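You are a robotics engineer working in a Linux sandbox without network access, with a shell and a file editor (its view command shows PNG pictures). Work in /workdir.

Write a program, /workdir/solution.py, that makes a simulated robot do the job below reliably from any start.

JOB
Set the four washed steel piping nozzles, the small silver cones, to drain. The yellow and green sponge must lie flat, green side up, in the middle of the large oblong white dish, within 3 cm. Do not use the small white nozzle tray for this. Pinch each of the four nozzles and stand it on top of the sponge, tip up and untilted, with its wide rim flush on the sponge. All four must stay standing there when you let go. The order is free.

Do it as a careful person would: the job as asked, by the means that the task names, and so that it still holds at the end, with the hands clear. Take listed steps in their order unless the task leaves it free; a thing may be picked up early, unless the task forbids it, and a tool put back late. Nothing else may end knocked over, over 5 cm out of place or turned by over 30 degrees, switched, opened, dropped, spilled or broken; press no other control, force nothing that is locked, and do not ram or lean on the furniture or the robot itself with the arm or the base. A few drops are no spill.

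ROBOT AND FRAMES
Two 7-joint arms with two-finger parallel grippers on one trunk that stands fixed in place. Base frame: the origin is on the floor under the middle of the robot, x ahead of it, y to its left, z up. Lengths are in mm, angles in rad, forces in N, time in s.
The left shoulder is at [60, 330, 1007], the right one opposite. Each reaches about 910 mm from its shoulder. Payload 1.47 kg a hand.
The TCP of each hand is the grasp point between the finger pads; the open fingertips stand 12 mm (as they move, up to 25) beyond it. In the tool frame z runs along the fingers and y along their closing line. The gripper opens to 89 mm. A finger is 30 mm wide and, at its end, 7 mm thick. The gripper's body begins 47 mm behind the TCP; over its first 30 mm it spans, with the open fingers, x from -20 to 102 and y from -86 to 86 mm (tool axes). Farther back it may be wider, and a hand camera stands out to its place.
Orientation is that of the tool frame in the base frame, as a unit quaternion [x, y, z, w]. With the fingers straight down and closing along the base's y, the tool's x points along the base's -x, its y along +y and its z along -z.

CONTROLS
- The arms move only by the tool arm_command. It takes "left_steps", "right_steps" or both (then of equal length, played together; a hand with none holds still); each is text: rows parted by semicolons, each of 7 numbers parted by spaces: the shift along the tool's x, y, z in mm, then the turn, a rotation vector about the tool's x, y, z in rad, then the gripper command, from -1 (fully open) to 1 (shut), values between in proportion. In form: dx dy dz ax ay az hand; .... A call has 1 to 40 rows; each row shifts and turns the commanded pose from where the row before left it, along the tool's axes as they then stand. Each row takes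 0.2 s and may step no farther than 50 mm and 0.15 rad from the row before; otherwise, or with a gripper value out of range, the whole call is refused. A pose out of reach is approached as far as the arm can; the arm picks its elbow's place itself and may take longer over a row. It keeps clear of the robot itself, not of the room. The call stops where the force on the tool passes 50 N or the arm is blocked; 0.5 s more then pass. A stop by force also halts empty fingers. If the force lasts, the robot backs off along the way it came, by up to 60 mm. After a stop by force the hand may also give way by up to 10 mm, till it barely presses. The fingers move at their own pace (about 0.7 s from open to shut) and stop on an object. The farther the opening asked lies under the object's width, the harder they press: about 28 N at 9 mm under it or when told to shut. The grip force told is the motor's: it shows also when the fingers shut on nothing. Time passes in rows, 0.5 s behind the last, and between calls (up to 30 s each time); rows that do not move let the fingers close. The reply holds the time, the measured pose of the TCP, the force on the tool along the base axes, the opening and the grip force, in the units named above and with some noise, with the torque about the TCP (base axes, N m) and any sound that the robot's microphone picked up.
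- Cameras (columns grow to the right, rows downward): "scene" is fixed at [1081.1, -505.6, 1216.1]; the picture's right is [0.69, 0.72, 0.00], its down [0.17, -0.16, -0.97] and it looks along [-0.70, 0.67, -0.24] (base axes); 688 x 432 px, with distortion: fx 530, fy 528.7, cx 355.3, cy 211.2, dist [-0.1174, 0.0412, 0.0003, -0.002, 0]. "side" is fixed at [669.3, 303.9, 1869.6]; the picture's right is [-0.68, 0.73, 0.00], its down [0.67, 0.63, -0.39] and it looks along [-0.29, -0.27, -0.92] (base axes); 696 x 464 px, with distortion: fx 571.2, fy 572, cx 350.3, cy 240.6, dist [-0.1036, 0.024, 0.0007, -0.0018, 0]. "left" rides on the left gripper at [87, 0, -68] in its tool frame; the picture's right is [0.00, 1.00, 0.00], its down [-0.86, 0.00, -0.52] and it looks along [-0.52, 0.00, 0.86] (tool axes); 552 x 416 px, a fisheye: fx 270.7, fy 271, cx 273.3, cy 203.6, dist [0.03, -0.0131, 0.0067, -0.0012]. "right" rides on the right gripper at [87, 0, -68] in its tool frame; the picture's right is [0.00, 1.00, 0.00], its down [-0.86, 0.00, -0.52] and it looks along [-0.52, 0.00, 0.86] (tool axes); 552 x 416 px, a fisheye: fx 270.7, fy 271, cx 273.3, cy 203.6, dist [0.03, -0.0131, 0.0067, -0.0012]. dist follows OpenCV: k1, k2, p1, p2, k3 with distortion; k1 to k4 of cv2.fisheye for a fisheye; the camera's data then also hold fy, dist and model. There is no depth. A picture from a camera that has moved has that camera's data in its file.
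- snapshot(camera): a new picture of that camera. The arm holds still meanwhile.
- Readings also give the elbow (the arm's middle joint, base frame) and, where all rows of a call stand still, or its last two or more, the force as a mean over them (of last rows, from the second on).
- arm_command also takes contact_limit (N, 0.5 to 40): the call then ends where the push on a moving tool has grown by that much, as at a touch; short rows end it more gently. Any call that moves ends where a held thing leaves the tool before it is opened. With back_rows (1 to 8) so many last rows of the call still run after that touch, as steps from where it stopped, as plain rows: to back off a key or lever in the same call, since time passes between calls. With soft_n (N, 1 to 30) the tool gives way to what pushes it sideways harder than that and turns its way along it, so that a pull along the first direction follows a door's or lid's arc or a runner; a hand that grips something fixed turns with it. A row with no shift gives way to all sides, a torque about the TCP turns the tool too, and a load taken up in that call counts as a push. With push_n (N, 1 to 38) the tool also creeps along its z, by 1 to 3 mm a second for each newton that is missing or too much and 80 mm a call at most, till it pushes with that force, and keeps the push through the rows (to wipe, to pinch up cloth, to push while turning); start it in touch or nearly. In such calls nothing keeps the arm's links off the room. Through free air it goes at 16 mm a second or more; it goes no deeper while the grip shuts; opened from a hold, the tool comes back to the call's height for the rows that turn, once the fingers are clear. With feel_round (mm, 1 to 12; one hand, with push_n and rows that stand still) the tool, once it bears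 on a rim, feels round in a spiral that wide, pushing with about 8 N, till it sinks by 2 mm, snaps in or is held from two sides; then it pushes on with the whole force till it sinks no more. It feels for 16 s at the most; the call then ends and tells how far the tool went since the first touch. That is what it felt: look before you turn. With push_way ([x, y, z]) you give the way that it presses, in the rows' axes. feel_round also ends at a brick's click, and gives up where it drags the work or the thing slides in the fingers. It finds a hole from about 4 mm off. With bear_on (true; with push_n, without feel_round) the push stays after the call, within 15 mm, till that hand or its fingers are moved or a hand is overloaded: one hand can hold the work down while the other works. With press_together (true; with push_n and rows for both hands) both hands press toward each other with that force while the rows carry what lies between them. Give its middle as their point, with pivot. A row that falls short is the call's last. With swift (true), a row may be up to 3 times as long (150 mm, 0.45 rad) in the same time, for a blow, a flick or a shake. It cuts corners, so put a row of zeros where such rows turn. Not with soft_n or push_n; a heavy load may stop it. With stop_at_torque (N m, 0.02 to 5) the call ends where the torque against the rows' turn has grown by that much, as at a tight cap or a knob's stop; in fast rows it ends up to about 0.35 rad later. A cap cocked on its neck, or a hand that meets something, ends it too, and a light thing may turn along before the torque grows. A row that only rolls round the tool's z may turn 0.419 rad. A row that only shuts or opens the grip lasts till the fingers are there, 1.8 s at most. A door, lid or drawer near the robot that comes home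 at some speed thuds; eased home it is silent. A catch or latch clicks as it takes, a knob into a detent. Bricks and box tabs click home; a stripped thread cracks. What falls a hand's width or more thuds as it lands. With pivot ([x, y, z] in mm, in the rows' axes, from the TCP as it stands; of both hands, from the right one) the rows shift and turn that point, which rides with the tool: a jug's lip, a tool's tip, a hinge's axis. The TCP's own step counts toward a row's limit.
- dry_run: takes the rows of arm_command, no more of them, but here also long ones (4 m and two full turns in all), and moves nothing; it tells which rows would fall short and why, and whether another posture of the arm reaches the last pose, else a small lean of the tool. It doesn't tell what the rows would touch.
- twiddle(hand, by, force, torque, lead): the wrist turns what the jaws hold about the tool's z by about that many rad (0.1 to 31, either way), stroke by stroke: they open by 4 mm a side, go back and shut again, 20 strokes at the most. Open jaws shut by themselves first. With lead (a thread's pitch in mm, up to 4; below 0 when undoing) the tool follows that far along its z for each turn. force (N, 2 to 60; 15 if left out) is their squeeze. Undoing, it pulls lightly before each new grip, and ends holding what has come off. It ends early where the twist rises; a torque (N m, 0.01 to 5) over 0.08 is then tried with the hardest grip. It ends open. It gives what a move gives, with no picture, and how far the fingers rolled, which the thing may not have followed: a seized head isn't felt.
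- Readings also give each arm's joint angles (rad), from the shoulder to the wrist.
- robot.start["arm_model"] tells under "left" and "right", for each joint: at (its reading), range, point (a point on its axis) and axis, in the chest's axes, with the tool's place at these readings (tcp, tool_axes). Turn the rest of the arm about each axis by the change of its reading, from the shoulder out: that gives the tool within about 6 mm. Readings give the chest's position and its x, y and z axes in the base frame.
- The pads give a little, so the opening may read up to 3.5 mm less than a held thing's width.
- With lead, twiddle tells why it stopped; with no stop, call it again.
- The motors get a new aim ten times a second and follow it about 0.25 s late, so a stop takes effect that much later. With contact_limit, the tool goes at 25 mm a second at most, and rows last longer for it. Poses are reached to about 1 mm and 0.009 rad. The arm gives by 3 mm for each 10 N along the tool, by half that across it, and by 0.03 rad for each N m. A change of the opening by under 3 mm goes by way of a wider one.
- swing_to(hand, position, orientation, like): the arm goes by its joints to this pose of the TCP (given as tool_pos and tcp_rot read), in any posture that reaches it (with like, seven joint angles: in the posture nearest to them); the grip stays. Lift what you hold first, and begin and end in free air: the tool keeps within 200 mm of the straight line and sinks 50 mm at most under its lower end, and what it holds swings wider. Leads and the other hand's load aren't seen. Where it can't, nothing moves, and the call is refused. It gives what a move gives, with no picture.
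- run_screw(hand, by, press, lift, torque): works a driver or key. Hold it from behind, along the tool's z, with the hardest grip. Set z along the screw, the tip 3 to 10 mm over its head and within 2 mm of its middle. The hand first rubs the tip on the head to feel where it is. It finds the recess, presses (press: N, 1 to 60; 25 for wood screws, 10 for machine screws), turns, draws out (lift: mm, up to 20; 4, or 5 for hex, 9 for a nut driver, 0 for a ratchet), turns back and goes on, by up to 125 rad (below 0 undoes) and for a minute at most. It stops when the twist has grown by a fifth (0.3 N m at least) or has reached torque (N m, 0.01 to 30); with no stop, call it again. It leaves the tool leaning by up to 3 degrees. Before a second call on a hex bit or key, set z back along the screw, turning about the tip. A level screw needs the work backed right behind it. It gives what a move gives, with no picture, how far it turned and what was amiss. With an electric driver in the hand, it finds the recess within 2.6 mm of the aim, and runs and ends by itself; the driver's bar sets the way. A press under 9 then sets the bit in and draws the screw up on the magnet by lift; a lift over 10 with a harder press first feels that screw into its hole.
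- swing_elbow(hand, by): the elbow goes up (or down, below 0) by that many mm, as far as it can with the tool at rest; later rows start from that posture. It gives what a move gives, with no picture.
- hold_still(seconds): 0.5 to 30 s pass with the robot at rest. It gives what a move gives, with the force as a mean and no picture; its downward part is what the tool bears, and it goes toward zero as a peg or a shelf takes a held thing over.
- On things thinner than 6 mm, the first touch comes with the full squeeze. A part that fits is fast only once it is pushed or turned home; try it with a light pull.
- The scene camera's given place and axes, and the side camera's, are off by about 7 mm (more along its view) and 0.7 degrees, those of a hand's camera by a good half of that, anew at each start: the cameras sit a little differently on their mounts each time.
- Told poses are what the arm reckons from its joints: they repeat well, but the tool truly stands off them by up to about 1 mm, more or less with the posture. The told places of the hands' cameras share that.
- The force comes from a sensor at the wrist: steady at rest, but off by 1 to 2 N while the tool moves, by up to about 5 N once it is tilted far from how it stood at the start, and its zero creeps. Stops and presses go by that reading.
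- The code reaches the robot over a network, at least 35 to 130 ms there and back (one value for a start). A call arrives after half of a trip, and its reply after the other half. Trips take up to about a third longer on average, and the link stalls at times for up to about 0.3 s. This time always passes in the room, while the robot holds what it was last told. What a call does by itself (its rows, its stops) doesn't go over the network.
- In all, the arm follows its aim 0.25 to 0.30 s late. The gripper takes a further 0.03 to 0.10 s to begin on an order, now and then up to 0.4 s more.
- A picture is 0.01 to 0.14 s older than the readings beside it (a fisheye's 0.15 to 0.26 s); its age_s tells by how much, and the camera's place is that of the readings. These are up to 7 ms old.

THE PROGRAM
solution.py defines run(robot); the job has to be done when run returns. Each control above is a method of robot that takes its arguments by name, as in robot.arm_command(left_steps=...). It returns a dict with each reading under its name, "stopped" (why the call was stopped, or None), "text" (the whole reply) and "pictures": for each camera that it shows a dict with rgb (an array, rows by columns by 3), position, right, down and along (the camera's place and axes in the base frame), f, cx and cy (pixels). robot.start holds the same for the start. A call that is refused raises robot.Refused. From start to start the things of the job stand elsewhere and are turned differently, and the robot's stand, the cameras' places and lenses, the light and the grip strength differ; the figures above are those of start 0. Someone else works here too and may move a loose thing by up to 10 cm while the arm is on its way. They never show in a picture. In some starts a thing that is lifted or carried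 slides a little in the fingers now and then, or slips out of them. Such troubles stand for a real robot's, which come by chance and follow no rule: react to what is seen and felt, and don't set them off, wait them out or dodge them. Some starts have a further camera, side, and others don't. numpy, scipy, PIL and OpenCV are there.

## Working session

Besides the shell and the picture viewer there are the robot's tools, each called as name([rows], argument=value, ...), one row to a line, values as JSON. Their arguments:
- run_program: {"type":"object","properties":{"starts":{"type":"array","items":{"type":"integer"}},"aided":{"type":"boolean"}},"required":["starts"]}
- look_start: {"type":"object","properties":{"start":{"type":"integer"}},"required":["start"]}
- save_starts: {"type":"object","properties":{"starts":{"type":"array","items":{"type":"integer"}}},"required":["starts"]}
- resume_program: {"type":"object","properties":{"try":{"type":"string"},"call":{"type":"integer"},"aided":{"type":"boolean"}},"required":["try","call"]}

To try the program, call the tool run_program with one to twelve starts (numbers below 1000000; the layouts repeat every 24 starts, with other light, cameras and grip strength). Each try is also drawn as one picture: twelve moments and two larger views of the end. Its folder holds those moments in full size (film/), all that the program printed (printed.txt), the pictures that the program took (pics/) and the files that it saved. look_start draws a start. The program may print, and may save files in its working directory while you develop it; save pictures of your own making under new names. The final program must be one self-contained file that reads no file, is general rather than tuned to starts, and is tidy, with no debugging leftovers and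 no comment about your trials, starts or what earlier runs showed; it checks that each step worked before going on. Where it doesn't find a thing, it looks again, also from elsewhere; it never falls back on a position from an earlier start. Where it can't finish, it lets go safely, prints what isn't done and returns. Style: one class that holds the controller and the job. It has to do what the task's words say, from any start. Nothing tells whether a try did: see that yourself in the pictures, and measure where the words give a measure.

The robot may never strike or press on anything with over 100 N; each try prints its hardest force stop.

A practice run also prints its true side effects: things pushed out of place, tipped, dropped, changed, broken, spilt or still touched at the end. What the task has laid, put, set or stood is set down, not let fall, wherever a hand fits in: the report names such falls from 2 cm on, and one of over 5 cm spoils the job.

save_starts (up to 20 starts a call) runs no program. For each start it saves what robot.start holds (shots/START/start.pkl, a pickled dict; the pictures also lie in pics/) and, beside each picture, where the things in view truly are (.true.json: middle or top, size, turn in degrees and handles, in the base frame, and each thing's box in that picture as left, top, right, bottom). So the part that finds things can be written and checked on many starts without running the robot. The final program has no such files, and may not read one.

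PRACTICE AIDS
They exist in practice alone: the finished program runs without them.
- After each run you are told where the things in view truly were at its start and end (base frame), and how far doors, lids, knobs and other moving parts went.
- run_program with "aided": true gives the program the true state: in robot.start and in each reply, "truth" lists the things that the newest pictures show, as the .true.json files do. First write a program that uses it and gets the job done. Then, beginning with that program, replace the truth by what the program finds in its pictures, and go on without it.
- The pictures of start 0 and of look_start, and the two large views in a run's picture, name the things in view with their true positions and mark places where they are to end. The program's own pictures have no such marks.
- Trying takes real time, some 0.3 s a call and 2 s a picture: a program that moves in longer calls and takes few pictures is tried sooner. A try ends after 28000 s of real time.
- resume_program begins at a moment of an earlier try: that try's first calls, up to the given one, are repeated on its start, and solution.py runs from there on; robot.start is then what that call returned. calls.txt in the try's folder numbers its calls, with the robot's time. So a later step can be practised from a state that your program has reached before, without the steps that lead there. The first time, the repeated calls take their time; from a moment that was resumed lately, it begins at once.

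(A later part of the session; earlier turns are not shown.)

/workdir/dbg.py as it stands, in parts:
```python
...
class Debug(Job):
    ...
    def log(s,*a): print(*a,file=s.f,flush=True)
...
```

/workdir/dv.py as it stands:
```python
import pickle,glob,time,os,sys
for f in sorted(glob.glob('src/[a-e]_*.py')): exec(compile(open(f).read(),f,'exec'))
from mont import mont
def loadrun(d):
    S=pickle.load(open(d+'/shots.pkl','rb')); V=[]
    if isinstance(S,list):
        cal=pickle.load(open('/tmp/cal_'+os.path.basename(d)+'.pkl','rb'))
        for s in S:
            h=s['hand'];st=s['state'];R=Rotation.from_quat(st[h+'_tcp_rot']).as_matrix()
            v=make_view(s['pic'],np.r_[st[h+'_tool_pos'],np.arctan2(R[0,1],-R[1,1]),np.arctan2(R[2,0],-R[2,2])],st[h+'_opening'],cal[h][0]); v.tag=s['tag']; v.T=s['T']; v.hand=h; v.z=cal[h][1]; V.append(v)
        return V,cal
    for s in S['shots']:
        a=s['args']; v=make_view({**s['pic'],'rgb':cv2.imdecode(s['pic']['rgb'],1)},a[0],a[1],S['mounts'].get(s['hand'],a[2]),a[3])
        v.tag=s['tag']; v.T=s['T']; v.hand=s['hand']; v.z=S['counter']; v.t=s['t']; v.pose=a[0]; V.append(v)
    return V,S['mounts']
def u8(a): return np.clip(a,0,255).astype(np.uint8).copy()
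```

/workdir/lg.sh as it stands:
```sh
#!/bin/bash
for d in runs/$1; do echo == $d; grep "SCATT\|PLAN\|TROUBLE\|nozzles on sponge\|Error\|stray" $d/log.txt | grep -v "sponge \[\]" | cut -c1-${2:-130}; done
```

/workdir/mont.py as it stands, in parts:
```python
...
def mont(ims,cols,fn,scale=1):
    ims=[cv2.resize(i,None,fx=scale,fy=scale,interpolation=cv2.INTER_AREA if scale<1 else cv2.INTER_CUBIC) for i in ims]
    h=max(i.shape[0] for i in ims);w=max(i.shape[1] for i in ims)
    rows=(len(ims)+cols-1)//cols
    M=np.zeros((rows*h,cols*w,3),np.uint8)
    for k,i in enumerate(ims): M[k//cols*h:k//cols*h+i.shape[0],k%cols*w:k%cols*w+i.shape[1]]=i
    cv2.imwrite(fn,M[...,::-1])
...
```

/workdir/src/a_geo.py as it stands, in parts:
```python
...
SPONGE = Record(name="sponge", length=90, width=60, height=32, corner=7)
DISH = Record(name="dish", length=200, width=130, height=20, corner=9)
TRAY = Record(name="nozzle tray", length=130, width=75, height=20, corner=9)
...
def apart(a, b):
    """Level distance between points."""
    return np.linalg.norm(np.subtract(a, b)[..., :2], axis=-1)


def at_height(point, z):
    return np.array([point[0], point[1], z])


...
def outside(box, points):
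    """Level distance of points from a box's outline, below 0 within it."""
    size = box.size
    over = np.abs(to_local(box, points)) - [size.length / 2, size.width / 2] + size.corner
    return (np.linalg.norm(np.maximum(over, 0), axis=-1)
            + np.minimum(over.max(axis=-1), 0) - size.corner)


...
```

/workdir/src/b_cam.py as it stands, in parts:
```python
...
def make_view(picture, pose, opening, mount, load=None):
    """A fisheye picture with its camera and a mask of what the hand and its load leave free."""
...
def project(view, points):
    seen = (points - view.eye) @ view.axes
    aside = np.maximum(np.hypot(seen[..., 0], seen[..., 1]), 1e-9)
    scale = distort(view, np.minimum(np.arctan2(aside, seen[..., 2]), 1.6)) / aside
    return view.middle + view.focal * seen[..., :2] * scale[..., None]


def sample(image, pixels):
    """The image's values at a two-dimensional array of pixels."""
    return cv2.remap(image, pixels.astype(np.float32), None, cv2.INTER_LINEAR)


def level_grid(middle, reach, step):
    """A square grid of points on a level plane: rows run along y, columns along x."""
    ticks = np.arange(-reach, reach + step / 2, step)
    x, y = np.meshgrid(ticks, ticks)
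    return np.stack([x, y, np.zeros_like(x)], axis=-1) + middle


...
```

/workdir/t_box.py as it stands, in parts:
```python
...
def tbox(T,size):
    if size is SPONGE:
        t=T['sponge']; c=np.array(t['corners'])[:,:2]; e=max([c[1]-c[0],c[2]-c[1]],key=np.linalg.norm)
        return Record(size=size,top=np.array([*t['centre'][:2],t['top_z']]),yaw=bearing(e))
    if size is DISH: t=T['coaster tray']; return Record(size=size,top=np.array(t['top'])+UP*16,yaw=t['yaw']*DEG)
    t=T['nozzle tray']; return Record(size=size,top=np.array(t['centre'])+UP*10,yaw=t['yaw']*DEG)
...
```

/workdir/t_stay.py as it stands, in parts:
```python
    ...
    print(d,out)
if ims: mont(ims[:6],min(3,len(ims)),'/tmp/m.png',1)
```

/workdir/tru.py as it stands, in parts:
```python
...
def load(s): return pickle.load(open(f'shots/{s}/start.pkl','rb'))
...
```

```bash
cd /workdir; sed -i 's/"PLAN/"SCATT\\|PLAN/' lg.sh; cat > lg2.sh <<'E'
#!/bin/bash
for d in runs/$1; do echo == $d; sed -n '/SCATT/,$p' $d/log.txt | grep "SCATT\|PLAN\|TROUBLE\|nozzles on.*L\|Error\|stray" | sed 's/ cost / /g' | cut -c1-${2:-170}; done
E
chmod +x lg2.sh; ./lg2.sh '019*'
```

```text
== runs/019_start12
SCATTERED [('st', [556.0, -115.0, 931.0], 0), ('ro', [535.0, -94.0, 931.0], 0), ('le', [496.0, -50.0, 921.0], 101), ('fl', [507.0, 47.0, 918.0], 99)]
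   nozzles on nozzle tray [[-30.7, 15.0, 'L'], [44.5, 0.0], [14.2, 0.1]]
   strays #28 [506. -52.] (37, 125) [([506.8, 47.4, 909.8], 'L126', 0.38)]
   strays #32 [507.  47.] (25, 50) [([511.5, 46.8, 909.8], 'L126', 0.31)]
PLAN lean 0 off [ 0.  0. 27.] pick 0.7 tw -21 place 3.0 tw -87 lean 0  0.0s
   nozzles on nozzle tray [[-30.7, 15.0, 'L'], [44.7, 0.1], [14.3, 0.3]]
   strays #41 [489.  95.] (37, 125) [([499.2, 118.1, 909.8], 'L72', 0.31)]
   strays #45 [499. 118.] (25, 50) [([498.7, 115.4, 909.8], 'L72', 0.47)]
PLAN lean 0 off [ 0.  0. 27.] pick 2.8 tw -80 place 3.0 tw -87 lean 0  0.0s
   nozzles on nozzle tray [[-30.7, 15.0, 'L'], [14.7, 0.3], [44.8, 0.1]]
   strays #54 [489.  95.] (37, 125) [([498.2, 112.0, 909.8], 'L72', 0.4)]
   strays #58 [498. 112.] (25, 50) [([497.7, 110.8, 909.8], 'L66', 0.46)]
PLAN lean 0 off [ 0.  0. 27.] pick 3.0 tw -85 place 3.0 tw -87 lean 0  0.0s
   nozzles on nozzle tray [[-29.6, 15.0, 'L'], [44.7, 0.3], [14.5, 0.3]]
   strays #67 [489.  95.] (37, 125) [([497.7, 111.4, 909.8], 'L66', 0.37)]
   strays #71 [498. 111.] (25, 50) [([497.9, 110.2, 909.8], 'L66', 0.47)]
PLAN lean 0 off [ 0.  0. 27.] pick 3.0 tw -85 place 3.0 tw -87 lean 0  0.0s
   nozzles on nozzle tray [[-29.6, 15.0, 'L'], [44.7, -0.1], [14.6, 0.2]]
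   strays #80 [489.  95.] (37, 125) [([496.1, 105.4, 909.8], 'L66', 0.38)]
   strays #84 [496. 105.] (25, 50) [([496.4, 104.9, 909.8], 'L66', 0.41)]
PLAN lean 0 off [ 0.  0. 27.] pick 3.0 tw -85 place 3.0 tw -87 lean 0  0.0s
   nozzles on nozzle tray [[-29.6, 15.0, 'L'], [44.6, 0.1], [14.4, 0.3]]
   strays #93 [489.  95.] (37, 125) [([497.6, 111.5, 909.8], 'L72', 0.39)]
   strays #97 [498. 111.] (25, 50) [([497.9, 111.0, 909.8], 'L66', 0.46)]
PLAN lean 0 off [ 0.  0. 27.] pick 3.0 tw -85 place 3.0 tw -87 lean 0  0.0s
   nozzles on nozzle tray [[-29.6, 15.0, 'L'], [44.8, 0.1], [14.5, 0.2]]
   strays #106 [489.  95.] (37, 125) [([496.9, 110.7, 909.8], 'L66', 0.38)]
   strays #110 [497. 111.] (25, 50) [([497.9, 110.2, 909.8], 'L66', 0.46)]
PLAN lean 0 off [ 0.  0. 27.] pick 3.0 tw -85 place 3.0 tw -87 lean 0  0.0s
   nozzles on nozzle tray [[-30.7, 15.0, 'L'], [44.5, 0.1], [14.3, 0.2]]
   strays #119 [489.  95.] (37, 125) [([496.9, 109.2, 909.8], 'L66', 0.39)]
   strays #123 [497. 109.] (25, 50) [([497.9, 109.4, 909.8], 'L66', 0.46)]
PLAN lean 0 off [ 0.  0. 27.] pick 3.0 tw -85 place 3.0 tw -87 lean 0  0.0s
   nozzles on nozzle tray [[-29.6, 15.0, 'L'], [44.7, 0.2], [14.5, 0.2]]
   strays #132 [489.  95.] (37, 125) [([497.7, 109.9, 909.8], 'L66', 0.39)]
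   strays #136 [498. 110.] (25, 50) [([497.9, 109.4, 909.8], 'L66', 0.47)]
PLAN lean 0 off [ 0.  0. 27.] pick 3.0 tw -85 place 3.0 tw -87 lean 0  0.0s
   nozzles on nozzle tray [[-30.2, 14.5, 'L'], [44.7, 0.3], [14.3, 0.2]]
   strays #145 [489.  95.] (37, 125) [([496.9, 110.7, 909.8], 'L66', 0.38)]
   strays #149 [497. 111.] (25, 50) [([497.2, 110.2, 909.8], 'L66', 0.47)]
PLAN lean 0 off [ 0.  0. 27.] pick 3.0 tw -85 place 3.0 tw -87 lean 0  0.0s
   nozzles on nozzle tray [[-29.6, 15.0, 'L'], [44.8, -0.2], [14.6, 0.1]]
   strays #158 [489.  95.] (37, 125) [([500.7, 107.7, 909.8], 'L72', 0.44)]
   strays #162 [501. 108.] (25, 50) [([501.0, 108.0, 909.8], 'L72', 0.51)]
PLAN lean 0 off [ 0.  0. 27.] pick 2.8 tw -79 place 3.0 tw -87 lean 0  0.0s
   nozzles on nozzle tray [[-30.7, 15.0, 'L'], [14.4, 0.3], [44.4, 0.2]]
   strays #171 [489.  95.] (37, 125) [([496.9, 110.7, 909.8], 'L66', 0.38)]
   strays #175 [497. 111.] (25, 50) [([497.1, 109.4, 909.8], 'L66', 0.46)]
PLAN lean 0 off [ 0.  0. 27.] pick 3.0 tw -85 place 3.0 tw -87 lean 0  0.0s
   nozzles on nozzle tray [[-29.6, 15.0, 'L'], [44.6, 0.1], [14.3, 0.1]]
   strays #184 [489.  95.] (37, 125) [([478.8, 85.9, 909.8], 'L60', 0.47)]
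   strays #188 [479.  86.] (25, 50) [([479.1, 86.1, 909.8], 'L60', 0.38)]
PLAN lean 0 off [ 0.  0. 27.] pick 3.1 tw -88 place 3.0 tw -87 lean 0  0.0s
   nozzles on nozzle tray [[-30.7, 15.0, 'L'], [14.6, 0.3], [44.8, 0.1]]
   strays #197 [489.  95.] (37, 125) [([496.8, 109.9, 909.8], 'L72', 0.36)]
   strays #201 [497. 110.] (25, 50) [([497.1, 108.7, 909.8], 'L66', 0.45)]
PLAN lean 0 off [ 0.  0. 27.] pick 3.0 tw -85 place 3.0 tw -87 lean 0  0.0s
   nozzles on nozzle tray [[-30.7, 15.0, 'L'], [14.4, 0.2], [44.6, 0.1]]
   strays #210 [489.  95.] (37, 125) [([480.7, 74.2, 909.8], 'U', 0.84)]
   strays #214 [481.  74.] (25, 50) [([481.2, 75.5, 909.8], 'U', 0.85)]
PLAN lean 6 off [-0.7  0.  31.5] pick 0.1 tw 2 place 0.1 tw 3 lean 6  0.1s
   nozzles on nozzle tray [[-30.2, 14.5, 'L'], [44.8, 0.4], [14.4, 0.3]]
PLAN lean 6 off [-0.7  0.  31.5] pick 0.1 tw -3 place 0.1 tw 4 lean 6  0.1s
== runs/019_start5
SCATTERED [('st', [624.0, -119.0, 931.0], 0), ('ro', [603.0, -97.0, 931.0], 0), ('le', [574.0, 123.0, 927.0], 0), ('fl', [662.0, 76.0, 918.0], 99)]
   strays #28 [575. 125.] (37, 125) [([657.3, 78.4, 910.6], 'L180', 0.49), ([572.8, 122.9, 910.6], 'U', 0.71)]
   strays #32 [657.  78.] (25, 50) [([661.3, 77.2, 910.6], 'L180', 0.49)]
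   strays #36 [573. 123.] (25, 50) [([571.8, 122.7, 910.6], 'U', 0.78)]
PLAN lean 0 off [ 0.  0. 27.] pick 0.8 tw 22 place 2.5 tw 73 lean 0  0.0s
   strays #45 [572. 123.] (37, 125) [([517.5, 33.2, 910.6], 'U', 0.72), ([572.3, 122.4, 910.6], 'U', 0.7)]
   strays #49 [518.  33.] (25, 50) [([512.5, 34.9, 910.6], 'L-138', 0.64)]
   strays #53 [572. 122.] (25, 50) [([572.0, 122.9, 910.6], 'U', 0.76)]
PLAN lean 0 off [ 0.  0. 27.] pick 2.6 tw 73 place 2.5 tw 73 lean 0  0.0s
   strays #62 [572. 123.] (37, 125) [([571.8, 122.7, 910.6], 'U', 0.68), ([520.0, 33.4, 910.6], 'U', 0.62)]
   strays #66 [572. 123.] (25, 50) [([572.3, 122.4, 910.6], 'U', 0.77)]
   strays #70 [520.  33.] (25, 50) [([515.8, 33.7, 910.6], 'L-132', 0.58)]
PLAN lean 6 off [-0.7  0.  31.5] pick 1.9 tw -53 place 0.2 tw -7 lean 6  0.1s
   strays #81 [516.  34.] (37, 125) [([514.5, 33.9, 910.6], 'L-132', 0.59)]
   strays #85 [515.  34.] (25, 50) [([514.0, 34.9, 910.6], 'L-132', 0.58)]
PLAN lean 0 off [ 0.  0. 27.] pick 2.8 tw 79 place 2.5 tw 73 lean 0  0.0s
   strays #94 [527.  46.] (37, 125) [([514.2, 35.1, 910.6], 'L-138', 0.54)]
   strays #98 [514.  35.] (25, 50) [([514.5, 36.1, 910.6], 'L-138', 0.57)]
PLAN lean 0 off [ 0.  0. 27.] pick 2.6 tw 73 place 2.5 tw 73 lean 0  0.0s
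   strays #107 [527.  46.] (37, 125) [([514.9, 35.0, 910.6], 'L-132', 0.55)]
   strays #111 [515.  35.] (25, 50) [([513.7, 35.2, 910.6], 'L-132', 0.56)]
PLAN lean 0 off [ 0.  0. 27.] pick 2.8 tw 79 place 2.5 tw 73 lean 0  0.0s
   strays #120 [527.  46.] (37, 125) [([514.9, 35.1, 910.6], 'L-138', 0.55)]
   strays #124 [515.  35.] (25, 50) [([515.9, 35.3, 910.6], 'L-138', 0.55)]
PLAN lean 0 off [ 0.  0. 27.] pick 2.6 tw 73 place 2.5 tw 73 lean 0  0.0s
   strays #133 [527.  46.] (37, 125) [([514.1, 33.6, 910.6], 'L-132', 0.57)]
   strays #137 [514.  34.] (25, 50) [([514.3, 34.6, 910.6], 'L-138', 0.58)]
PLAN lean 0 off [ 0.  0. 27.] pick 2.6 tw 73 place 2.5 tw 73 lean 0  0.0s
   strays #146 [527.  46.] (37, 125) [([514.2, 33.7, 910.6], 'L-132', 0.54)]
   strays #150 [514.  34.] (25, 50) [([516.0, 33.9, 910.6], 'L-132', 0.56)]
PLAN lean 0 off [ 0.  0. 27.] pick 2.8 tw 79 place 2.5 tw 73 lean 0  0.0s
   strays #159 [527.  46.] (37, 125) [([514.1, 35.1, 910.6], 'L-138', 0.56)]
   strays #163 [514.  35.] (25, 50) [([513.6, 36.1, 910.6], 'L-138', 0.6)]
PLAN lean 0 off [ 0.  0. 27.] pick 2.6 tw 73 place 2.5 tw 73 lean 0  0.0s
   strays #172 [527.  46.] (37, 125) [([514.9, 34.3, 910.6], 'L-132', 0.56)]
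   strays #176 [515.  34.] (25, 50) [([514.4, 35.3, 910.6], 'L-138', 0.58)]
PLAN lean 0 off [ 0.  0. 27.] pick 2.6 tw 73 place 2.5 tw 73 lean 0  0.0s
   strays #185 [527.  46.] (37, 125) [([514.9, 34.3, 910.6], 'L-132', 0.54)]
   strays #189 [515.  34.] (25, 50) [([515.9, 34.5, 910.6], 'L-132', 0.56)]
PLAN lean 0 off [ 0.  0. 27.] pick 2.8 tw 79 place 2.5 tw 73 lean 0  0.0s
   strays #198 [527.  46.] (37, 125) [([512.6, 33.5, 910.6], 'L-138', 0.6)]
   strays #202 [513.  34.] (25, 50) [([512.1, 34.5, 910.6], 'L-138', 0.64)]
PLAN lean 0 off [ 0.  0. 27.] pick 2.6 tw 73 place 2.5 tw 73 lean 0  0.0s
   strays #211 [527.  46.] (37, 125) [([514.1, 35.1, 910.6], 'L-138', 0.56)]
   strays #215 [514.  35.] (25, 50) [([513.6, 35.3, 910.6], 'L-138', 0.61)]
PLAN lean 0 off [ 0.  0. 27.] pick 2.6 tw 73 place 2.5 tw 73 lean 0  0.0s
   strays #224 [527.  46.] (37, 125) [([515.0, 35.1, 910.6], 'L-132', 0.53)]
   strays #228 [515.  35.] (25, 50) [([516.0, 35.4, 910.6], 'L-132', 0.54)]
PLAN lean 0 off [ 0.  0. 27.] pick 2.8 tw 79 place 2.5 tw 73 lean 0  0.0s
   strays #237 [527.  46.] (37, 125) [([514.2, 35.1, 910.6], 'L-138', 0.58)]
   strays #241 [514.  35.] (25, 50) [([513.0, 36.1, 910.6], 'L-138', 0.62)]
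PLAN lean 0 off [ 0.  0. 27.] pick 2.6 tw 73 place 2.5 tw 73 lean 0  0.0s
== runs/019_start7
SCATTERED [('st', [608.0, -134.0, 931.0], 0), ('ro', [607.0, -57.0, 927.0], 0), ('le', [619.0, 196.0, 953.0], 101), ('fl', [526.0, 41.0, 918.0], 99)]
   nozzles on sponge [[-6.3, -7.1, 'L']]
   strays #28 [608. -56.] (37, 125) [([677.9, -108.2, 908.8], 'U', 0.75)]
   strays #32 [ 678. -108.] (25, 50) [([673.2, -104.7, 908.8], 'U', 0.66)]
   strays #36 [599.  -4.] (37, 125) [([525.0, 41.4, 908.8], 'L126', 0.42)]
   strays #40 [525.  41.] (25, 50) [([528.5, 31.4, 908.8], 'U', 0.52)]
PLAN lean 0 off [ 0.  0. 27.] pick 7.5 tw 7 place 3.1 tw -88 lean 0  0.0s
   strays #49 [ 673. -105.] (37, 125) [([672.9, -104.9, 908.8], 'U', 0.68)]
   strays #53 [ 673. -105.] (25, 50) [([673.4, -104.4, 908.8], 'U', 0.68)]
   strays #57 [529.  31.] (37, 125) [([529.0, 31.9, 908.8], 'U', 0.69), ([592.0, 9.4, 908.8], 'U', 0.56)]
   strays #61 [529.  32.] (25, 50) [([528.8, 31.7, 908.8], 'U', 0.55)]
   strays #65 [592.   9.] (25, 50) [([590.8, 20.9, 908.8], 'L66', 0.4)]
PLAN lean 18 off [-3.   0.  34.2] pick 0.3 tw -10 place 0.2 tw 7 lean 18  0.1s
   strays #76 [529.  32.] (37, 125) [([530.0, 32.2, 908.8], 'U', 0.69), ([592.3, 10.4, 908.8], 'U', 0.56)]
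   strays #80 [530.  32.] (25, 50) []
   strays #84 [592.  10.] (25, 50) [([590.3, 20.4, 908.8], 'L66', 0.41)]
   strays #88 [591.  21.] (37, 125) [([526.5, 42.2, 908.8], 'L120', 0.32)]
   strays #92 [527.  42.] (25, 50) [([529.3, 32.2, 908.8], 'U', 0.53)]
PLAN lean 0 off [ 0.  0. 27.] pick 2.9 tw -82 place 3.1 tw -88 lean 0  0.0s
   strays #101 [529.  32.] (37, 125) [([529.8, 31.9, 908.8], 'U', 0.67), ([601.8, 45.4, 908.8], 'U', 0.57)]
   strays #105 [530.  32.] (25, 50) [([529.5, 30.9, 908.8], 'U', 0.51)]
   strays #109 [602.  45.] (25, 50) [([601.3, 54.7, 908.8], 'L60', 0.34)]
PLAN lean 6 off [-0.7  0.  31.5] pick 0.1 tw 3 place 0.2 tw 7 lean 6  0.1s
TROUBLE the left hand did not arrive: stopped in row 9 (left hand): the force on the tool changed by as much as was asked; the commanded pose now lies on the row's line, 
   strays #119 [530.  31.] (37, 125) [([529.3, 32.9, 908.8], 'U', 0.68), ([602.0, 45.7, 908.8], 'U', 0.56)]
   strays #123 [529.  33.] (25, 50) [([528.3, 31.9, 908.8], 'U', 0.52)]
   strays #127 [602.  46.] (25, 50) [([601.5, 54.9, 908.8], 'L60', 0.37)]
PLAN lean 0 off [ 0.  0. 27.] pick 3.2 tw -91 place 3.1 tw -88 lean 0  0.0s
   strays #136 [528.  32.] (37, 125) [([528.8, 31.7, 908.8], 'U', 0.64), ([602.3, 45.2, 908.8], 'U', 0.58)]
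   strays #140 [529.  32.] (25, 50) [([529.3, 30.7, 908.8], 'U', 0.53)]
   strays #144 [602.  45.] (25, 50) [([600.3, 54.4, 908.8], 'L66', 0.33)]
PLAN lean 0 off [ 0.  0. 27.] pick 3.0 tw -85 place 3.1 tw -88 lean 0  0.0s
   strays #153 [529.  31.] (37, 125) [([581.3, 17.4, 908.8], 'L66', 0.3), ([529.8, 31.2, 908.8], 'U', 0.7)]
   strays #157 [581.  17.] (25, 50) [([582.3, 16.2, 908.8], 'L66', 0.41)]
   strays #161 [530.  31.] (25, 50) [([528.8, 30.9, 908.8], 'U', 0.56)]
PLAN lean 0 off [ 0.  0. 27.] pick 2.8 tw -81 place 3.1 tw -88 lean 0  0.0s
   strays #170 [529.  31.] (37, 125) [([529.3, 31.4, 908.8], 'U', 0.69), ([600.5, 26.9, 908.8], 'U', 0.6)]
   strays #174 [529.  31.] (25, 50) [([528.3, 31.2, 908.8], 'U', 0.55)]
   strays #178 [601.  27.] (25, 50) [([600.8, 35.4, 908.8], 'L48', 0.34)]
PLAN lean 0 off [ 0.  0. 27.] pick 3.6 tw -102 place 3.1 tw -88 lean 0  0.0s
   strays #187 [528.  31.] (37, 125) [([529.5, 31.7, 908.8], 'U', 0.65), ([600.8, 44.4, 908.8], 'U', 0.56)]
   strays #191 [530.  32.] (25, 50) [([529.3, 31.4, 908.8], 'U', 0.55)]
   strays #195 [601.  44.] (25, 50) [([593.0, 44.9, 908.8], 'U', 0.55)]
PLAN lean 6 off [-0.7  0.  31.5] pick 0.1 tw -2 place 0.2 tw 7 lean 6  0.1s
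TROUBLE the left hand did not arrive: stopped in row 8 (left hand): the force on the tool changed by as much as was asked; the commanded pose now lies on the row's line, 
   strays #205 [529.  31.] (37, 125) [([529.0, 31.9, 908.8], 'U', 0.68), ([601.0, 43.9, 908.8], 'U', 0.56)]
   strays #209 [529.  32.] (25, 50) []
   strays #213 [601.  44.] (25, 50) [([599.0, 54.7, 908.8], 'L66', 0.32)]
   strays #217 [593.  45.] (37, 125) [([523.8, 30.4, 908.8], 'U', 0.63), ([484.0, 5.7, 908.8], 'U', 0.52)]
   strays #221 [524.  30.] (25, 50) [([528.8, 31.7, 908.8], 'U', 0.51)]
   strays #225 [484.   6.] (25, 50) []
PLAN lean 0 off [ 0.  0. 27.] pick 3.0 tw -85 place 3.1 tw -88 lean 0  0.0s
   strays #234 [529.  32.] (37, 125) [([529.3, 32.2, 908.8], 'U', 0.66), ([598.3, 32.2, 908.8], 'U', 0.63)]
   strays #238 [529.  32.] (25, 50) [([529.0, 31.2, 908.8], 'U', 0.53)]
   strays #242 [598.  32.] (25, 50) [([591.3, 32.7, 908.8], 'U', 0.51)]
PLAN lean 6 off [-0.7  0.  31.5] pick 0.0 tw -1 place 0.2 tw 7 lean 6  0.1s
TROUBLE the left hand did not arrive: stopped in row 8 (left hand): the force on the tool changed by as much as was asked; the commanded pose now lies on the row's line, 
   strays #252 [529.  31.] (37, 125) [([528.8, 31.7, 908.8], 'U', 0.68), ([598.5, 31.7, 908.8], 'U', 0.62)]
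   strays #256 [529.  32.] (25, 50) [([528.5, 31.4, 908.8], 'U', 0.56)]
   strays #260 [599.  32.] (25, 50) []
   strays #264 [591.  33.] (37, 125) [([591.8, 32.4, 908.8], 'U', 0.57)]
   strays #268 [592.  32.] (25, 50) []
   strays #272 [592.  40.] (37, 125) [([591.4, 31.2, 908.8], 'U', 0.59)]
   strays #276 [591.  31.] (25, 50) []
   strays #280 [610.  21.] (37, 125) [([590.7, 34.1, 908.8], 'U', 0.62)]
   strays #284 [591.  34.] (25, 50) [([591.9, 33.1, 908.8], 'U', 0.51)]
PLAN lean 10 off [ 2.6  0.  33.2] pick 2.0 tw -4 place 0.2 tw 7 lean 10  0.1s
   strays #295 [529.  31.] (37, 125) [([529.8, 31.9, 908.8], 'U', 0.69), ([598.8, 31.2, 908.8], 'U', 0.62)]
   strays #299 [530.  32.] (25, 50) [([528.8, 30.9, 908.8], 'U', 0.57)]
   strays #303 [599.  31.] (25, 50) [([590.3, 33.2, 908.8], 'U', 0.52)]
PLAN lean 6 off [ 3.3  0.  31.9] pick 0.1 tw 3 place 5.3 tw 85 lean 6  0.3s
TROUBLE the left hand did not arrive: stopped in row 8 (left hand): the force on the tool changed by as much as was asked; the commanded pose now lies on the row's line, 
   strays #313 [529.  31.] (37, 125) [([528.5, 31.4, 908.8], 'U', 0.67), ([598.3, 32.2, 908.8], 'U', 0.61)]
   strays #317 [529.  31.] (25, 50) [([528.3, 31.9, 908.8], 'U', 0.54)]
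   strays #321 [598.  32.] (25, 50) []
   strays #325 [590.  33.] (37, 125) [([591.5, 32.2, 908.8], 'U', 0.6)]
   strays #329 [592.  32.] (25, 50) []
   strays #333 [640. 212.] (37, 125) []
   strays #337 [677. 223.] (37, 125) [([578.1, 236.0, 908.8], 'U', 0.63)]
   strays #341 [578. 236.] (25, 50) []
   strays #345 [612. 168.] (37, 125) [([522.8, 84.6, 908.8], 'U', 0.6)]
   strays #349 [523.  85.] (25, 50) []
   strays #353 [622. 324.] (37, 125) []
   strays #357 [622.  96.] (37, 125) [([597.2, 39.5, 908.8], 'L66', 0.6)]
   strays #361 [597.  40.] (25, 50) [([597.4, 40.5, 908.8], 'L60', 0.33)]
   strays #365 [522. 240.] (37, 125) []
   strays #369 [744. 280.] (37, 125) []
   strays #373 [545. 112.] (37, 125) [([469.0, 28.6, 908.8], 'U', 0.51)]
   strays #377 [469.  29.] (25, 50) []
   strays #381 [767. 152.] (37, 125) [([669.6, 75.5, 908.8], 'U', 0.51)]
   strays #385 [670.  76.] (25, 50) []
   strays #389 [667.  68.] (37, 125) []
   strays #393 [610.  21.] (37, 125) []
   strays #397 [599.  -5.] (37, 125) [([498.2, -61.2, 908.8], 'U', 0.86)]
   strays #401 [498. -61.] (25, 50) []
   strays #405 [484. -13.] (37, 125) []
   strays #409 [702. -71.] (37, 125) []
   strays #413 [ 451. -139.] (37, 125) []
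   strays #417 [ 668. -197.] (37, 125) []
   strays #421 [ 543. -231.] (37, 125) []
PLAN lean 0 off [ 0.  0. 27.] pick 3.1 tw -90 place 3.1 tw -88 lean 0  0.0s
   strays #430 [528.  32.] (37, 125) [([529.5, 30.9, 908.8], 'U', 0.69), ([600.0, 42.9, 908.8], 'U', 0.58)]
   strays #434 [530.  31.] (25, 50) [([527.8, 31.4, 908.8], 'U', 0.55)]
   strays #438 [600.  43.] (25, 50) [([592.3, 42.7, 908.8], 'U', 0.52)]
   strays #442 [592.  39.] (37, 125) []
   strays #446 [610.  21.] (37, 125) []
   strays #450 [599.  -4.] (37, 125) [([492.2, -56.6, 908.8], 'U', 0.77)]
   strays #454 [492. -57.] (25, 50) []
   strays #458 [622.  97.] (37, 125) []
   strays #462 [667.  70.] (37, 125) []
   strays #466 [545. 114.] (37, 125) []
   strays #470 [484. -13.] (37, 125) []
   strays #474 [612. 170.] (37, 125) [([522.4, 87.5, 908.8], 'U', 0.64)]
   strays #478 [522.  87.] (25, 50) []
   strays #482 [702. -71.] (37, 125) []
   strays #486 [678. 226.] (37, 125) []
   strays #490 [767. 154.] (37, 125) []
   strays #494 [523. 242.] (37, 125) []
   strays #498 [ 450. -138.] (37, 125) []
   strays #502 [ 668. -197.] (37, 125) []
   strays #506 [ 542. -230.] (37, 125) []
   strays #510 [744. 282.] (37, 125) []
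   strays #514 [622. 326.] (37, 125) []
PLAN lean 6 off [ 3.3  0.  31.9] pick 0.1 tw -2 place 5.3 tw 85 lean 6  0.4s
TROUBLE the left hand did not arrive: stopped in row 8 (left hand): the force on the tool changed by as much as was asked; the commanded pose now lies on the row's line, 
   strays #524 [528.  31.] (37, 125) [([528.3, 31.9, 908.8], 'U', 0.68), ([600.3, 43.2, 908.8], 'U', 0.54)]
   strays #528 [528.  32.] (25, 50) [([528.8, 30.9, 908.8], 'U', 0.53)]
   strays #532 [600.  43.] (25, 50) [([599.0, 51.7, 908.8], 'L66', 0.32)]
   strays #536 [592.  43.] (37, 125) []
   strays #540 [592.  39.] (37, 125) []
   strays #544 [610.  21.] (37, 125) []
   strays #548 [599.  -4.] (37, 125) []
   strays #552 [622.  97.] (37, 125) []
   strays #556 [667.  69.] (37, 125) [([573.0, -6.6, 908.8], 'U', 0.59)]
   strays #560 [573.  -7.] (25, 50) []
   strays #564 [545. 114.] (37, 125) [([463.6, 31.8, 908.8], 'U', 0.58)]
   strays #568 [464.  32.] (25, 50) []
   strays #572 [484. -13.] (37, 125) []
   strays #576 [611. 170.] (37, 125) []
   strays #580 [702. -71.] (37, 125) []
   strays #584 [677. 225.] (37, 125) [([578.1, 236.8, 908.8], 'U', 0.53)]
   strays #588 [578. 237.] (25, 50) []
   strays #592 [767. 153.] (37, 125) []
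   strays #596 [522. 242.] (37, 125) []
   strays #600 [ 451. -139.] (37, 125) []
   strays #604 [ 668. -197.] (37, 125) []
   strays #608 [ 542. -231.] (37, 125) []
   strays #612 [744. 281.] (37, 125) []
   strays #616 [622. 325.] (37, 125) []
PLAN lean 0 off [ 0.  0. 27.] pick 3.0 tw -85 place 3.1 tw -88 lean 0  0.0s
== runs/019_start9
SCATTERED [('st', [524.0, -218.0, 931.0], 0), ('ro', [503.0, -197.0, 931.0], 0), ('le', [464.0, -150.0, 929.0], 74), ('fl', [498.0, -99.0, 918.0], 99)]
   nozzles on nozzle tray [[-30.3, 2.3, 'L'], [14.7, 0.0], [44.5, 0.2]]
   strays #28 [ 471. -160.] (37, 125) [([497.6, -103.3, 910.2], 'L162', 0.53)]
   strays #32 [ 498. -103.] (25, 50) [([499.4, -101.6, 910.2], 'L162', 0.53)]
PLAN lean 0 off [ 0.  0. 27.] pick 1.3 tw 26 place 2.9 tw 82 lean 0  0.0s
   nozzles on nozzle tray [[-30.3, 2.3, 'L'], [14.8, 0.4], [44.4, 0.3]]
   strays #41 [441. -36.] (37, 125) [([425.2, -46.7, 910.2], 'L-144', 0.6)]
   strays #45 [425. -47.] (25, 50) [([427.0, -47.2, 910.2], 'L-144', 0.6)]
PLAN lean 0 off [ 0.  0. 27.] pick 2.8 tw 80 place 2.9 tw 82 lean 0  0.0s
   nozzles on nozzle tray [[-30.3, 2.3, 'L'], [14.8, 0.2], [44.5, 0.1]]
   strays #54 [441. -36.] (37, 125) [([425.9, -46.7, 910.2], 'L-144', 0.6)]
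   strays #58 [426. -47.] (25, 50) [([427.6, -46.5, 910.2], 'L-144', 0.59)]
PLAN lean 0 off [ 0.  0. 27.] pick 2.8 tw 80 place 2.9 tw 82 lean 0  0.0s
   nozzles on nozzle tray [[-29.7, 2.8, 'L'], [14.8, 0.4], [44.3, 0.2]]
   strays #67 [441. -36.] (37, 125) [([425.1, -47.5, 910.2], 'L-138', 0.64)]
   strays #71 [425. -47.] (25, 50) [([426.9, -48.0, 910.2], 'L-138', 0.61)]
PLAN lean 0 off [ 0.  0. 27.] pick 3.0 tw 86 place 2.9 tw 82 lean 0  0.0s
   nozzles on nozzle tray [[-30.3, 2.3, 'L'], [14.7, 0.2], [44.3, 0.4]]
   strays #80 [441. -36.] (37, 125) [([426.7, -46.7, 910.2], 'L-144', 0.58)]
   strays #84 [427. -47.] (25, 50) [([428.4, -46.4, 910.2], 'L-144', 0.61)]
PLAN lean 0 off [ 0.  0. 27.] pick 2.8 tw 80 place 2.9 tw 82 lean 0  0.0s
   nozzles on nozzle tray [[-30.3, 2.2, 'L'], [14.7, 0.1], [44.5, -0.1]]
   strays #93 [441. -36.] (37, 125) [([425.1, -48.2, 910.2], 'L-138', 0.61)]
   strays #97 [425. -48.] (25, 50) [([426.1, -48.0, 910.2], 'L-138', 0.63)]
PLAN lean 0 off [ 0.  0. 27.] pick 3.0 tw 86 place 2.9 tw 82 lean 0  0.0s
   nozzles on nozzle tray [[-29.2, 5.5, 'L'], [14.9, 0.2], [44.4, -0.0]]
   strays #106 [441. -37.] (37, 125) [([425.9, -47.6, 910.2], 'L-138', 0.61)]
   strays #110 [426. -48.] (25, 50) [([426.9, -47.3, 910.2], 'L-138', 0.6)]
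PLAN lean 0 off [ 0.  0. 27.] pick 3.0 tw 86 place 2.9 tw 82 lean 0  0.0s
   nozzles on nozzle tray [[-30.3, 2.2, 'L'], [14.7, 0.1], [44.3, 0.0]]
   strays #119 [441. -36.] (37, 125) [([427.5, -44.4, 910.2], 'L-144', 0.55)]
   strays #123 [427. -44.] (25, 50) [([428.5, -45.6, 910.2], 'L-144', 0.58)]
PLAN lean 0 off [ 0.  0. 27.] pick 2.8 tw 80 place 2.9 tw 82 lean 0  0.0s
   nozzles on nozzle tray [[-30.3, 2.3, 'L'], [14.7, 0.3], [44.5, 0.3]]
   strays #132 [441. -36.] (37, 125) [([426.7, -45.9, 910.2], 'L-144', 0.58)]
   strays #136 [427. -46.] (25, 50) [([428.5, -46.4, 910.2], 'L-144', 0.62)]
PLAN lean 0 off [ 0.  0. 27.] pick 2.8 tw 80 place 2.9 tw 82 lean 0  0.0s
   nozzles on nozzle tray [[-30.3, 2.3, 'L'], [15.1, 0.2], [44.8, -0.2]]
   strays #145 [441. -37.] (37, 125) [([426.7, -46.0, 910.2], 'L-138', 0.6)]
   strays #149 [427. -46.] (25, 50) [([428.5, -47.3, 910.2], 'L-138', 0.6)]
PLAN lean 0 off [ 0.  0. 27.] pick 3.0 tw 86 place 2.9 tw 82 lean 0  0.0s
   nozzles on nozzle tray [[-29.2, 5.5, 'L'], [14.8, 0.1], [44.5, 0.3]]
   strays #158 [441. -36.] (37, 125) [([425.9, -45.9, 910.2], 'L-144', 0.57)]
   strays #162 [426. -46.] (25, 50) [([427.6, -46.4, 910.2], 'L-144', 0.6)]
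PLAN lean 0 off [ 0.  0. 27.] pick 2.8 tw 80 place 2.9 tw 82 lean 0  0.0s
   nozzles on nozzle tray [[-29.7, 2.8, 'L'], [15.1, 0.2], [44.8, 0.0]]
   strays #171 [441. -36.] (37, 125) [([426.7, -47.4, 910.2], 'L-138', 0.6)]
   strays #175 [427. -47.] (25, 50) [([427.0, -47.9, 910.2], 'L-138', 0.6)]
PLAN lean 0 off [ 0.  0. 27.] pick 3.0 tw 86 place 2.9 tw 82 lean 0  0.0s
   nozzles on nozzle tray [[-29.2, 5.5, 'L'], [14.7, 0.2], [44.6, 0.0]]
   strays #184 [441. -36.] (37, 125) [([426.6, -46.7, 910.2], 'L-138', 0.59)]
   strays #188 [427. -47.] (25, 50) [([429.1, -47.2, 910.2], 'L-144', 0.59)]
PLAN lean 0 off [ 0.  0. 27.] pick 2.8 tw 80 place 2.9 tw 82 lean 0  0.0s
   nozzles on nozzle tray [[-29.7, 2.8, 'L'], [14.9, 0.1], [44.6, 0.1]]
   strays #197 [442. -36.] (37, 125) [([426.8, -46.7, 910.2], 'L-138', 0.61)]
   strays #201 [427. -47.] (25, 50) [([428.6, -47.2, 910.2], 'L-138', 0.61)]
PLAN lean 0 off [ 0.  0. 27.] pick 3.0 tw 86 place 2.9 tw 82 lean 0  0.0s
   nozzles on nozzle tray [[-30.3, 2.3, 'L'], [14.5, 0.0], [44.4, 0.2]]
   strays #210 [441. -36.] (37, 125) [([426.0, -48.2, 910.2], 'L-138', 0.61)]
   strays #214 [426. -48.] (25, 50) [([427.0, -47.9, 910.2], 'L-138', 0.61)]
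PLAN lean 0 off [ 0.  0. 27.] pick 3.0 tw 86 place 2.9 tw 82 lean 0  0.0s
   nozzles on nozzle tray [[-30.3, 2.3, 'L'], [14.7, 0.3], [44.5, 0.1]]
   strays #223 [441. -37.] (37, 125) [([425.8, -46.0, 910.2], 'L-144', 0.57)]
   strays #227 [426. -46.] (25, 50) [([427.6, -45.8, 910.2], 'L-144', 0.6)]
PLAN lean 0 off [ 0.  0. 27.] pick 2.8 tw 80 place 2.9 tw 82 lean 0  0.0s
```

```bash
cd /workdir && cat > mkset.py <<'E'
# collects groups of four search views, de-duplicated, into /tmp/sets.pkl
from t_box import *
G=[]
for d in sorted(sum([glob.glob('runs/'+a) for a in sys.argv[1:]],[])):
    V,_=loadrun(d); idx=[i for i,v in enumerate(V) if v.tag.startswith('search') or v.tag=='strays_near']; keys=[]
    for k in range(0,len(idx)-3,4):
        vs=[V[i] for i in idx[k:k+4]]; T=vs[-1].T
        c=at_height(np.mean([v.eye for v in vs],axis=0),vs[0].z); sp=apart(vs[0].eye,vs[2].eye)/2
        N=[(n[:2],t['tilt'],np.array(t['centre'])) for n,t in T.items() if n.endswith('nozzle')]
        key=np.r_[c[:2]/2,sp,np.concatenate([n[2][:2] for n in N if apart(n[2],c)<125]+[np.zeros(8)])[:8]]
        if any(np.abs(key-o).max()<6 for o in keys): continue
        keys.append(key)
        for v in vs: v.rgb=v.rgb.astype(np.uint8); v.free=v.free.astype(np.uint8); del v.grey; v.T=None
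        G.append(Record(name=d[5:]+'#%d'%idx[k+3],views=vs,boxes=[tbox(T,s) for s in (SPONGE,DISH,TRAY)],c=c,spread=sp,N=N))
    print(d,len(keys))
pickle.dump(G,open('/tmp/sets.pkl','wb'))
E
python3 mkset.py '014_start[78]' '019*'; nproc; cat > sets.py <<'E'
from t_box import *
G=pickle.load(open('/tmp/sets.pkl','rb'))
for g in G:
    for b,s in zip(g.boxes,(SPONGE,DISH,TRAY)): b.size=s
    for v in g.views: v.rgb=v.rgb.astype(np.float32); v.free=v.free.astype(np.float32); v.grey=v.rgb.mean(2)
    g.gr=[n for n in g.N if all(outside(b,n[2])>0 for b in g.boxes) and apart(n[2],g.c)<125]
E
cat > t1.py <<'E'
from sets import *
ims=[];seen=set()
for g in G:
    for n in g.gr:
        k=(g.name.split('#')[0],n[0],n[1]>45)
        if apart(n[2],g.c)<30 and g.spread>30 and k not in seen:
            seen.add(k); gr=level_grid(at_height(n[2],g.c[2]),36,0.4)
            for v in g.views[::2]:
                im=sample(v.rgb,project(v,gr)); im=u8(im*90/np.median(im)); cv2.putText(im,g.name[2:]+n[0]+str(n[1]),(2,12),0,0.4,(255,255,0)); ims.append(im)
mont(ims,8,'/tmp/m.png',1)
E
python3 t1.py
```

```text
2bash:  3921 Killed                     python3 mkset.py '014_start[78]' '019*'
Traceback (most recent call last):
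  File "/workdir/t1.py", line 1, in <module>
    from sets import *
  File "/workdir/sets.py", line 2, in <module>
    G=pickle.load(open('/tmp/sets.pkl','rb'))
                  ~~~~^^^^^^^^^^^^^^^^^^^^^^
FileNotFoundError: [Errno 2] No such file or directory: '/tmp/sets.pkl'
```

View /tmp/m.png

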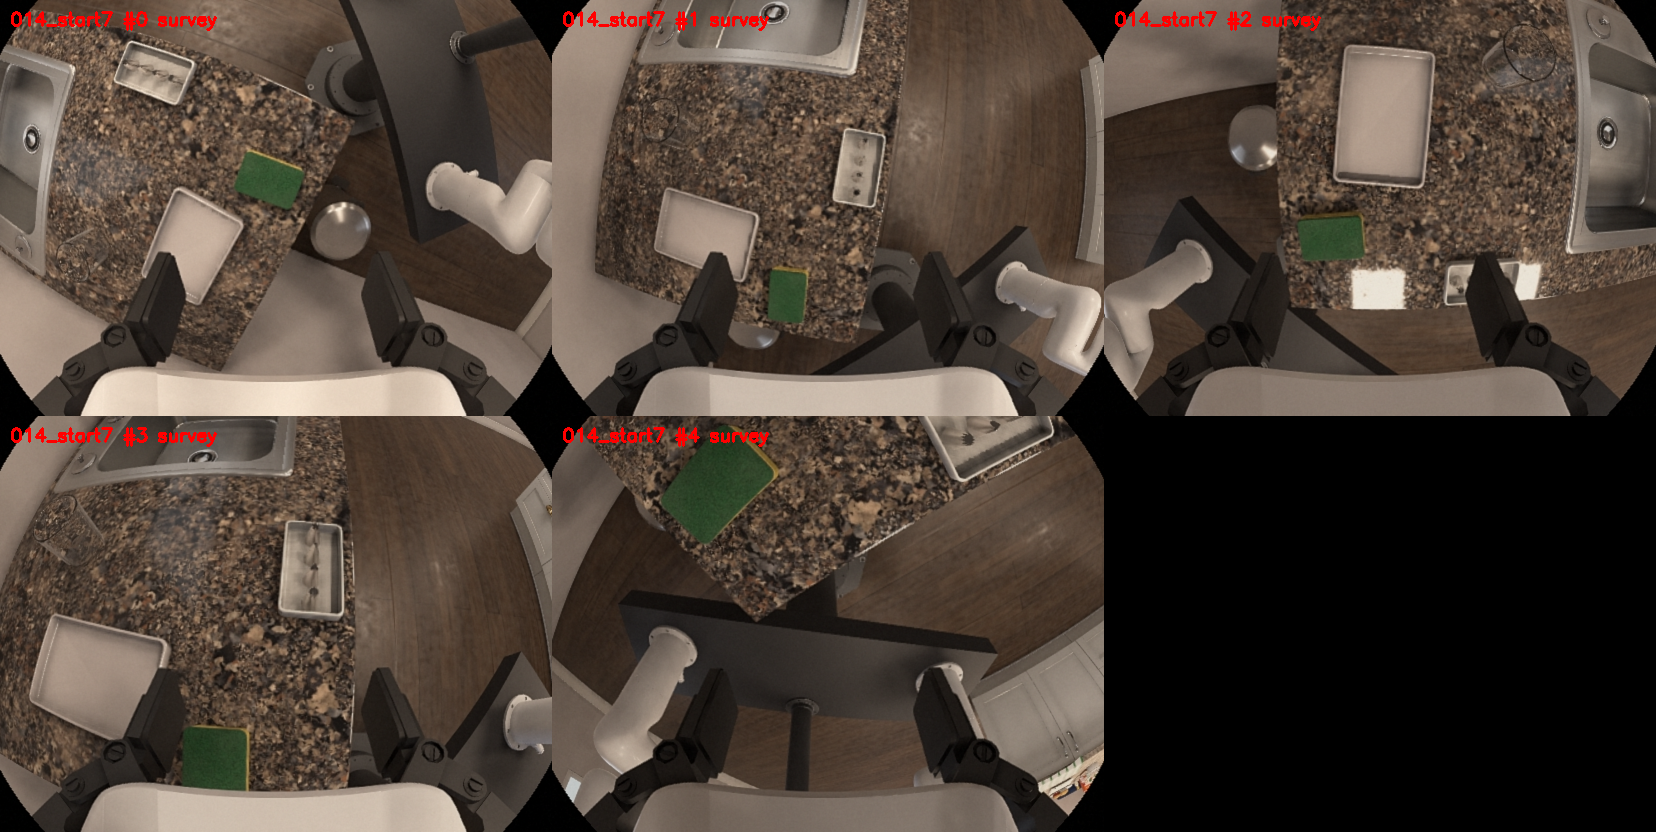

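```bash
cd /workdir && free -m | head -2; cat > mkset.py <<'E'
# collects groups of four search views, de-duplicated, into sets.pkl
from t_box import *
G=[]
for d in sorted(sum([glob.glob('runs/'+a) for a in sys.argv[1:]],[])):
    S=pickle.load(open(d+'/shots.pkl','rb')); V=S['shots']; idx=[i for i,v in enumerate(V) if v['tag'].startswith('search') or v['tag']=='strays_near']; keys=[]
    for k in range(0,len(idx)-3,4):
        vs=[V[i] for i in idx[k:k+4]]; T=vs[-1]['T']; E=[np.array(v['pic']['position']) for v in vs]
        c=at_height(np.mean(E,axis=0),S['counter']); sp=apart(E[0],E[2])/2
        N=[(n[:2],t['tilt'],np.array(t['centre'])) for n,t in T.items() if n.endswith('nozzle')]
        key=np.r_[c[:2]/2,sp,np.concatenate([n[2][:2] for n in N if apart(n[2],c)<125]+[np.zeros(8)])[:8]]
        if any(np.abs(key-o).max()<7 for o in keys): continue
        keys.append(key)
        G.append(Record(name=d[5:]+'#%d'%idx[k+3],shots=vs,T=T,c=c,spread=sp,N=N))
    print(d,len(keys))
pickle.dump(G,open('sets.pkl','wb'))
E
python3 mkset.py '014_start[78]' '019*'; cat > sets.py <<'E'
from t_box import *
G=pickle.load(open('sets.pkl','rb'))
def views(g): return [make_view({**s['pic'],'rgb':cv2.imdecode(s['pic']['rgb'],1)},*s['args']) for s in g.shots]
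for g in G:
    g.boxes=[tbox(g.T,s) for s in (SPONGE,DISH,TRAY)]
    g.gr=[n for n in g.N if all(outside(b,n[2])>0 for b in g.boxes) and apart(n[2],g.c)<125]
E
sed -i 's/g.views\[::2\]/views(g)[::2]/' t1.py; rm /tmp/m.png; python3 t1.py
```

```text
               total        used        free      shared  buff/cache   available
Mem:            3984         456        3449          13         298        3528
runs/014_start7 3
runs/014_start8 2
runs/019_start12 10
runs/019_start5 8
runs/019_start7 54
runs/019_start9 4
```

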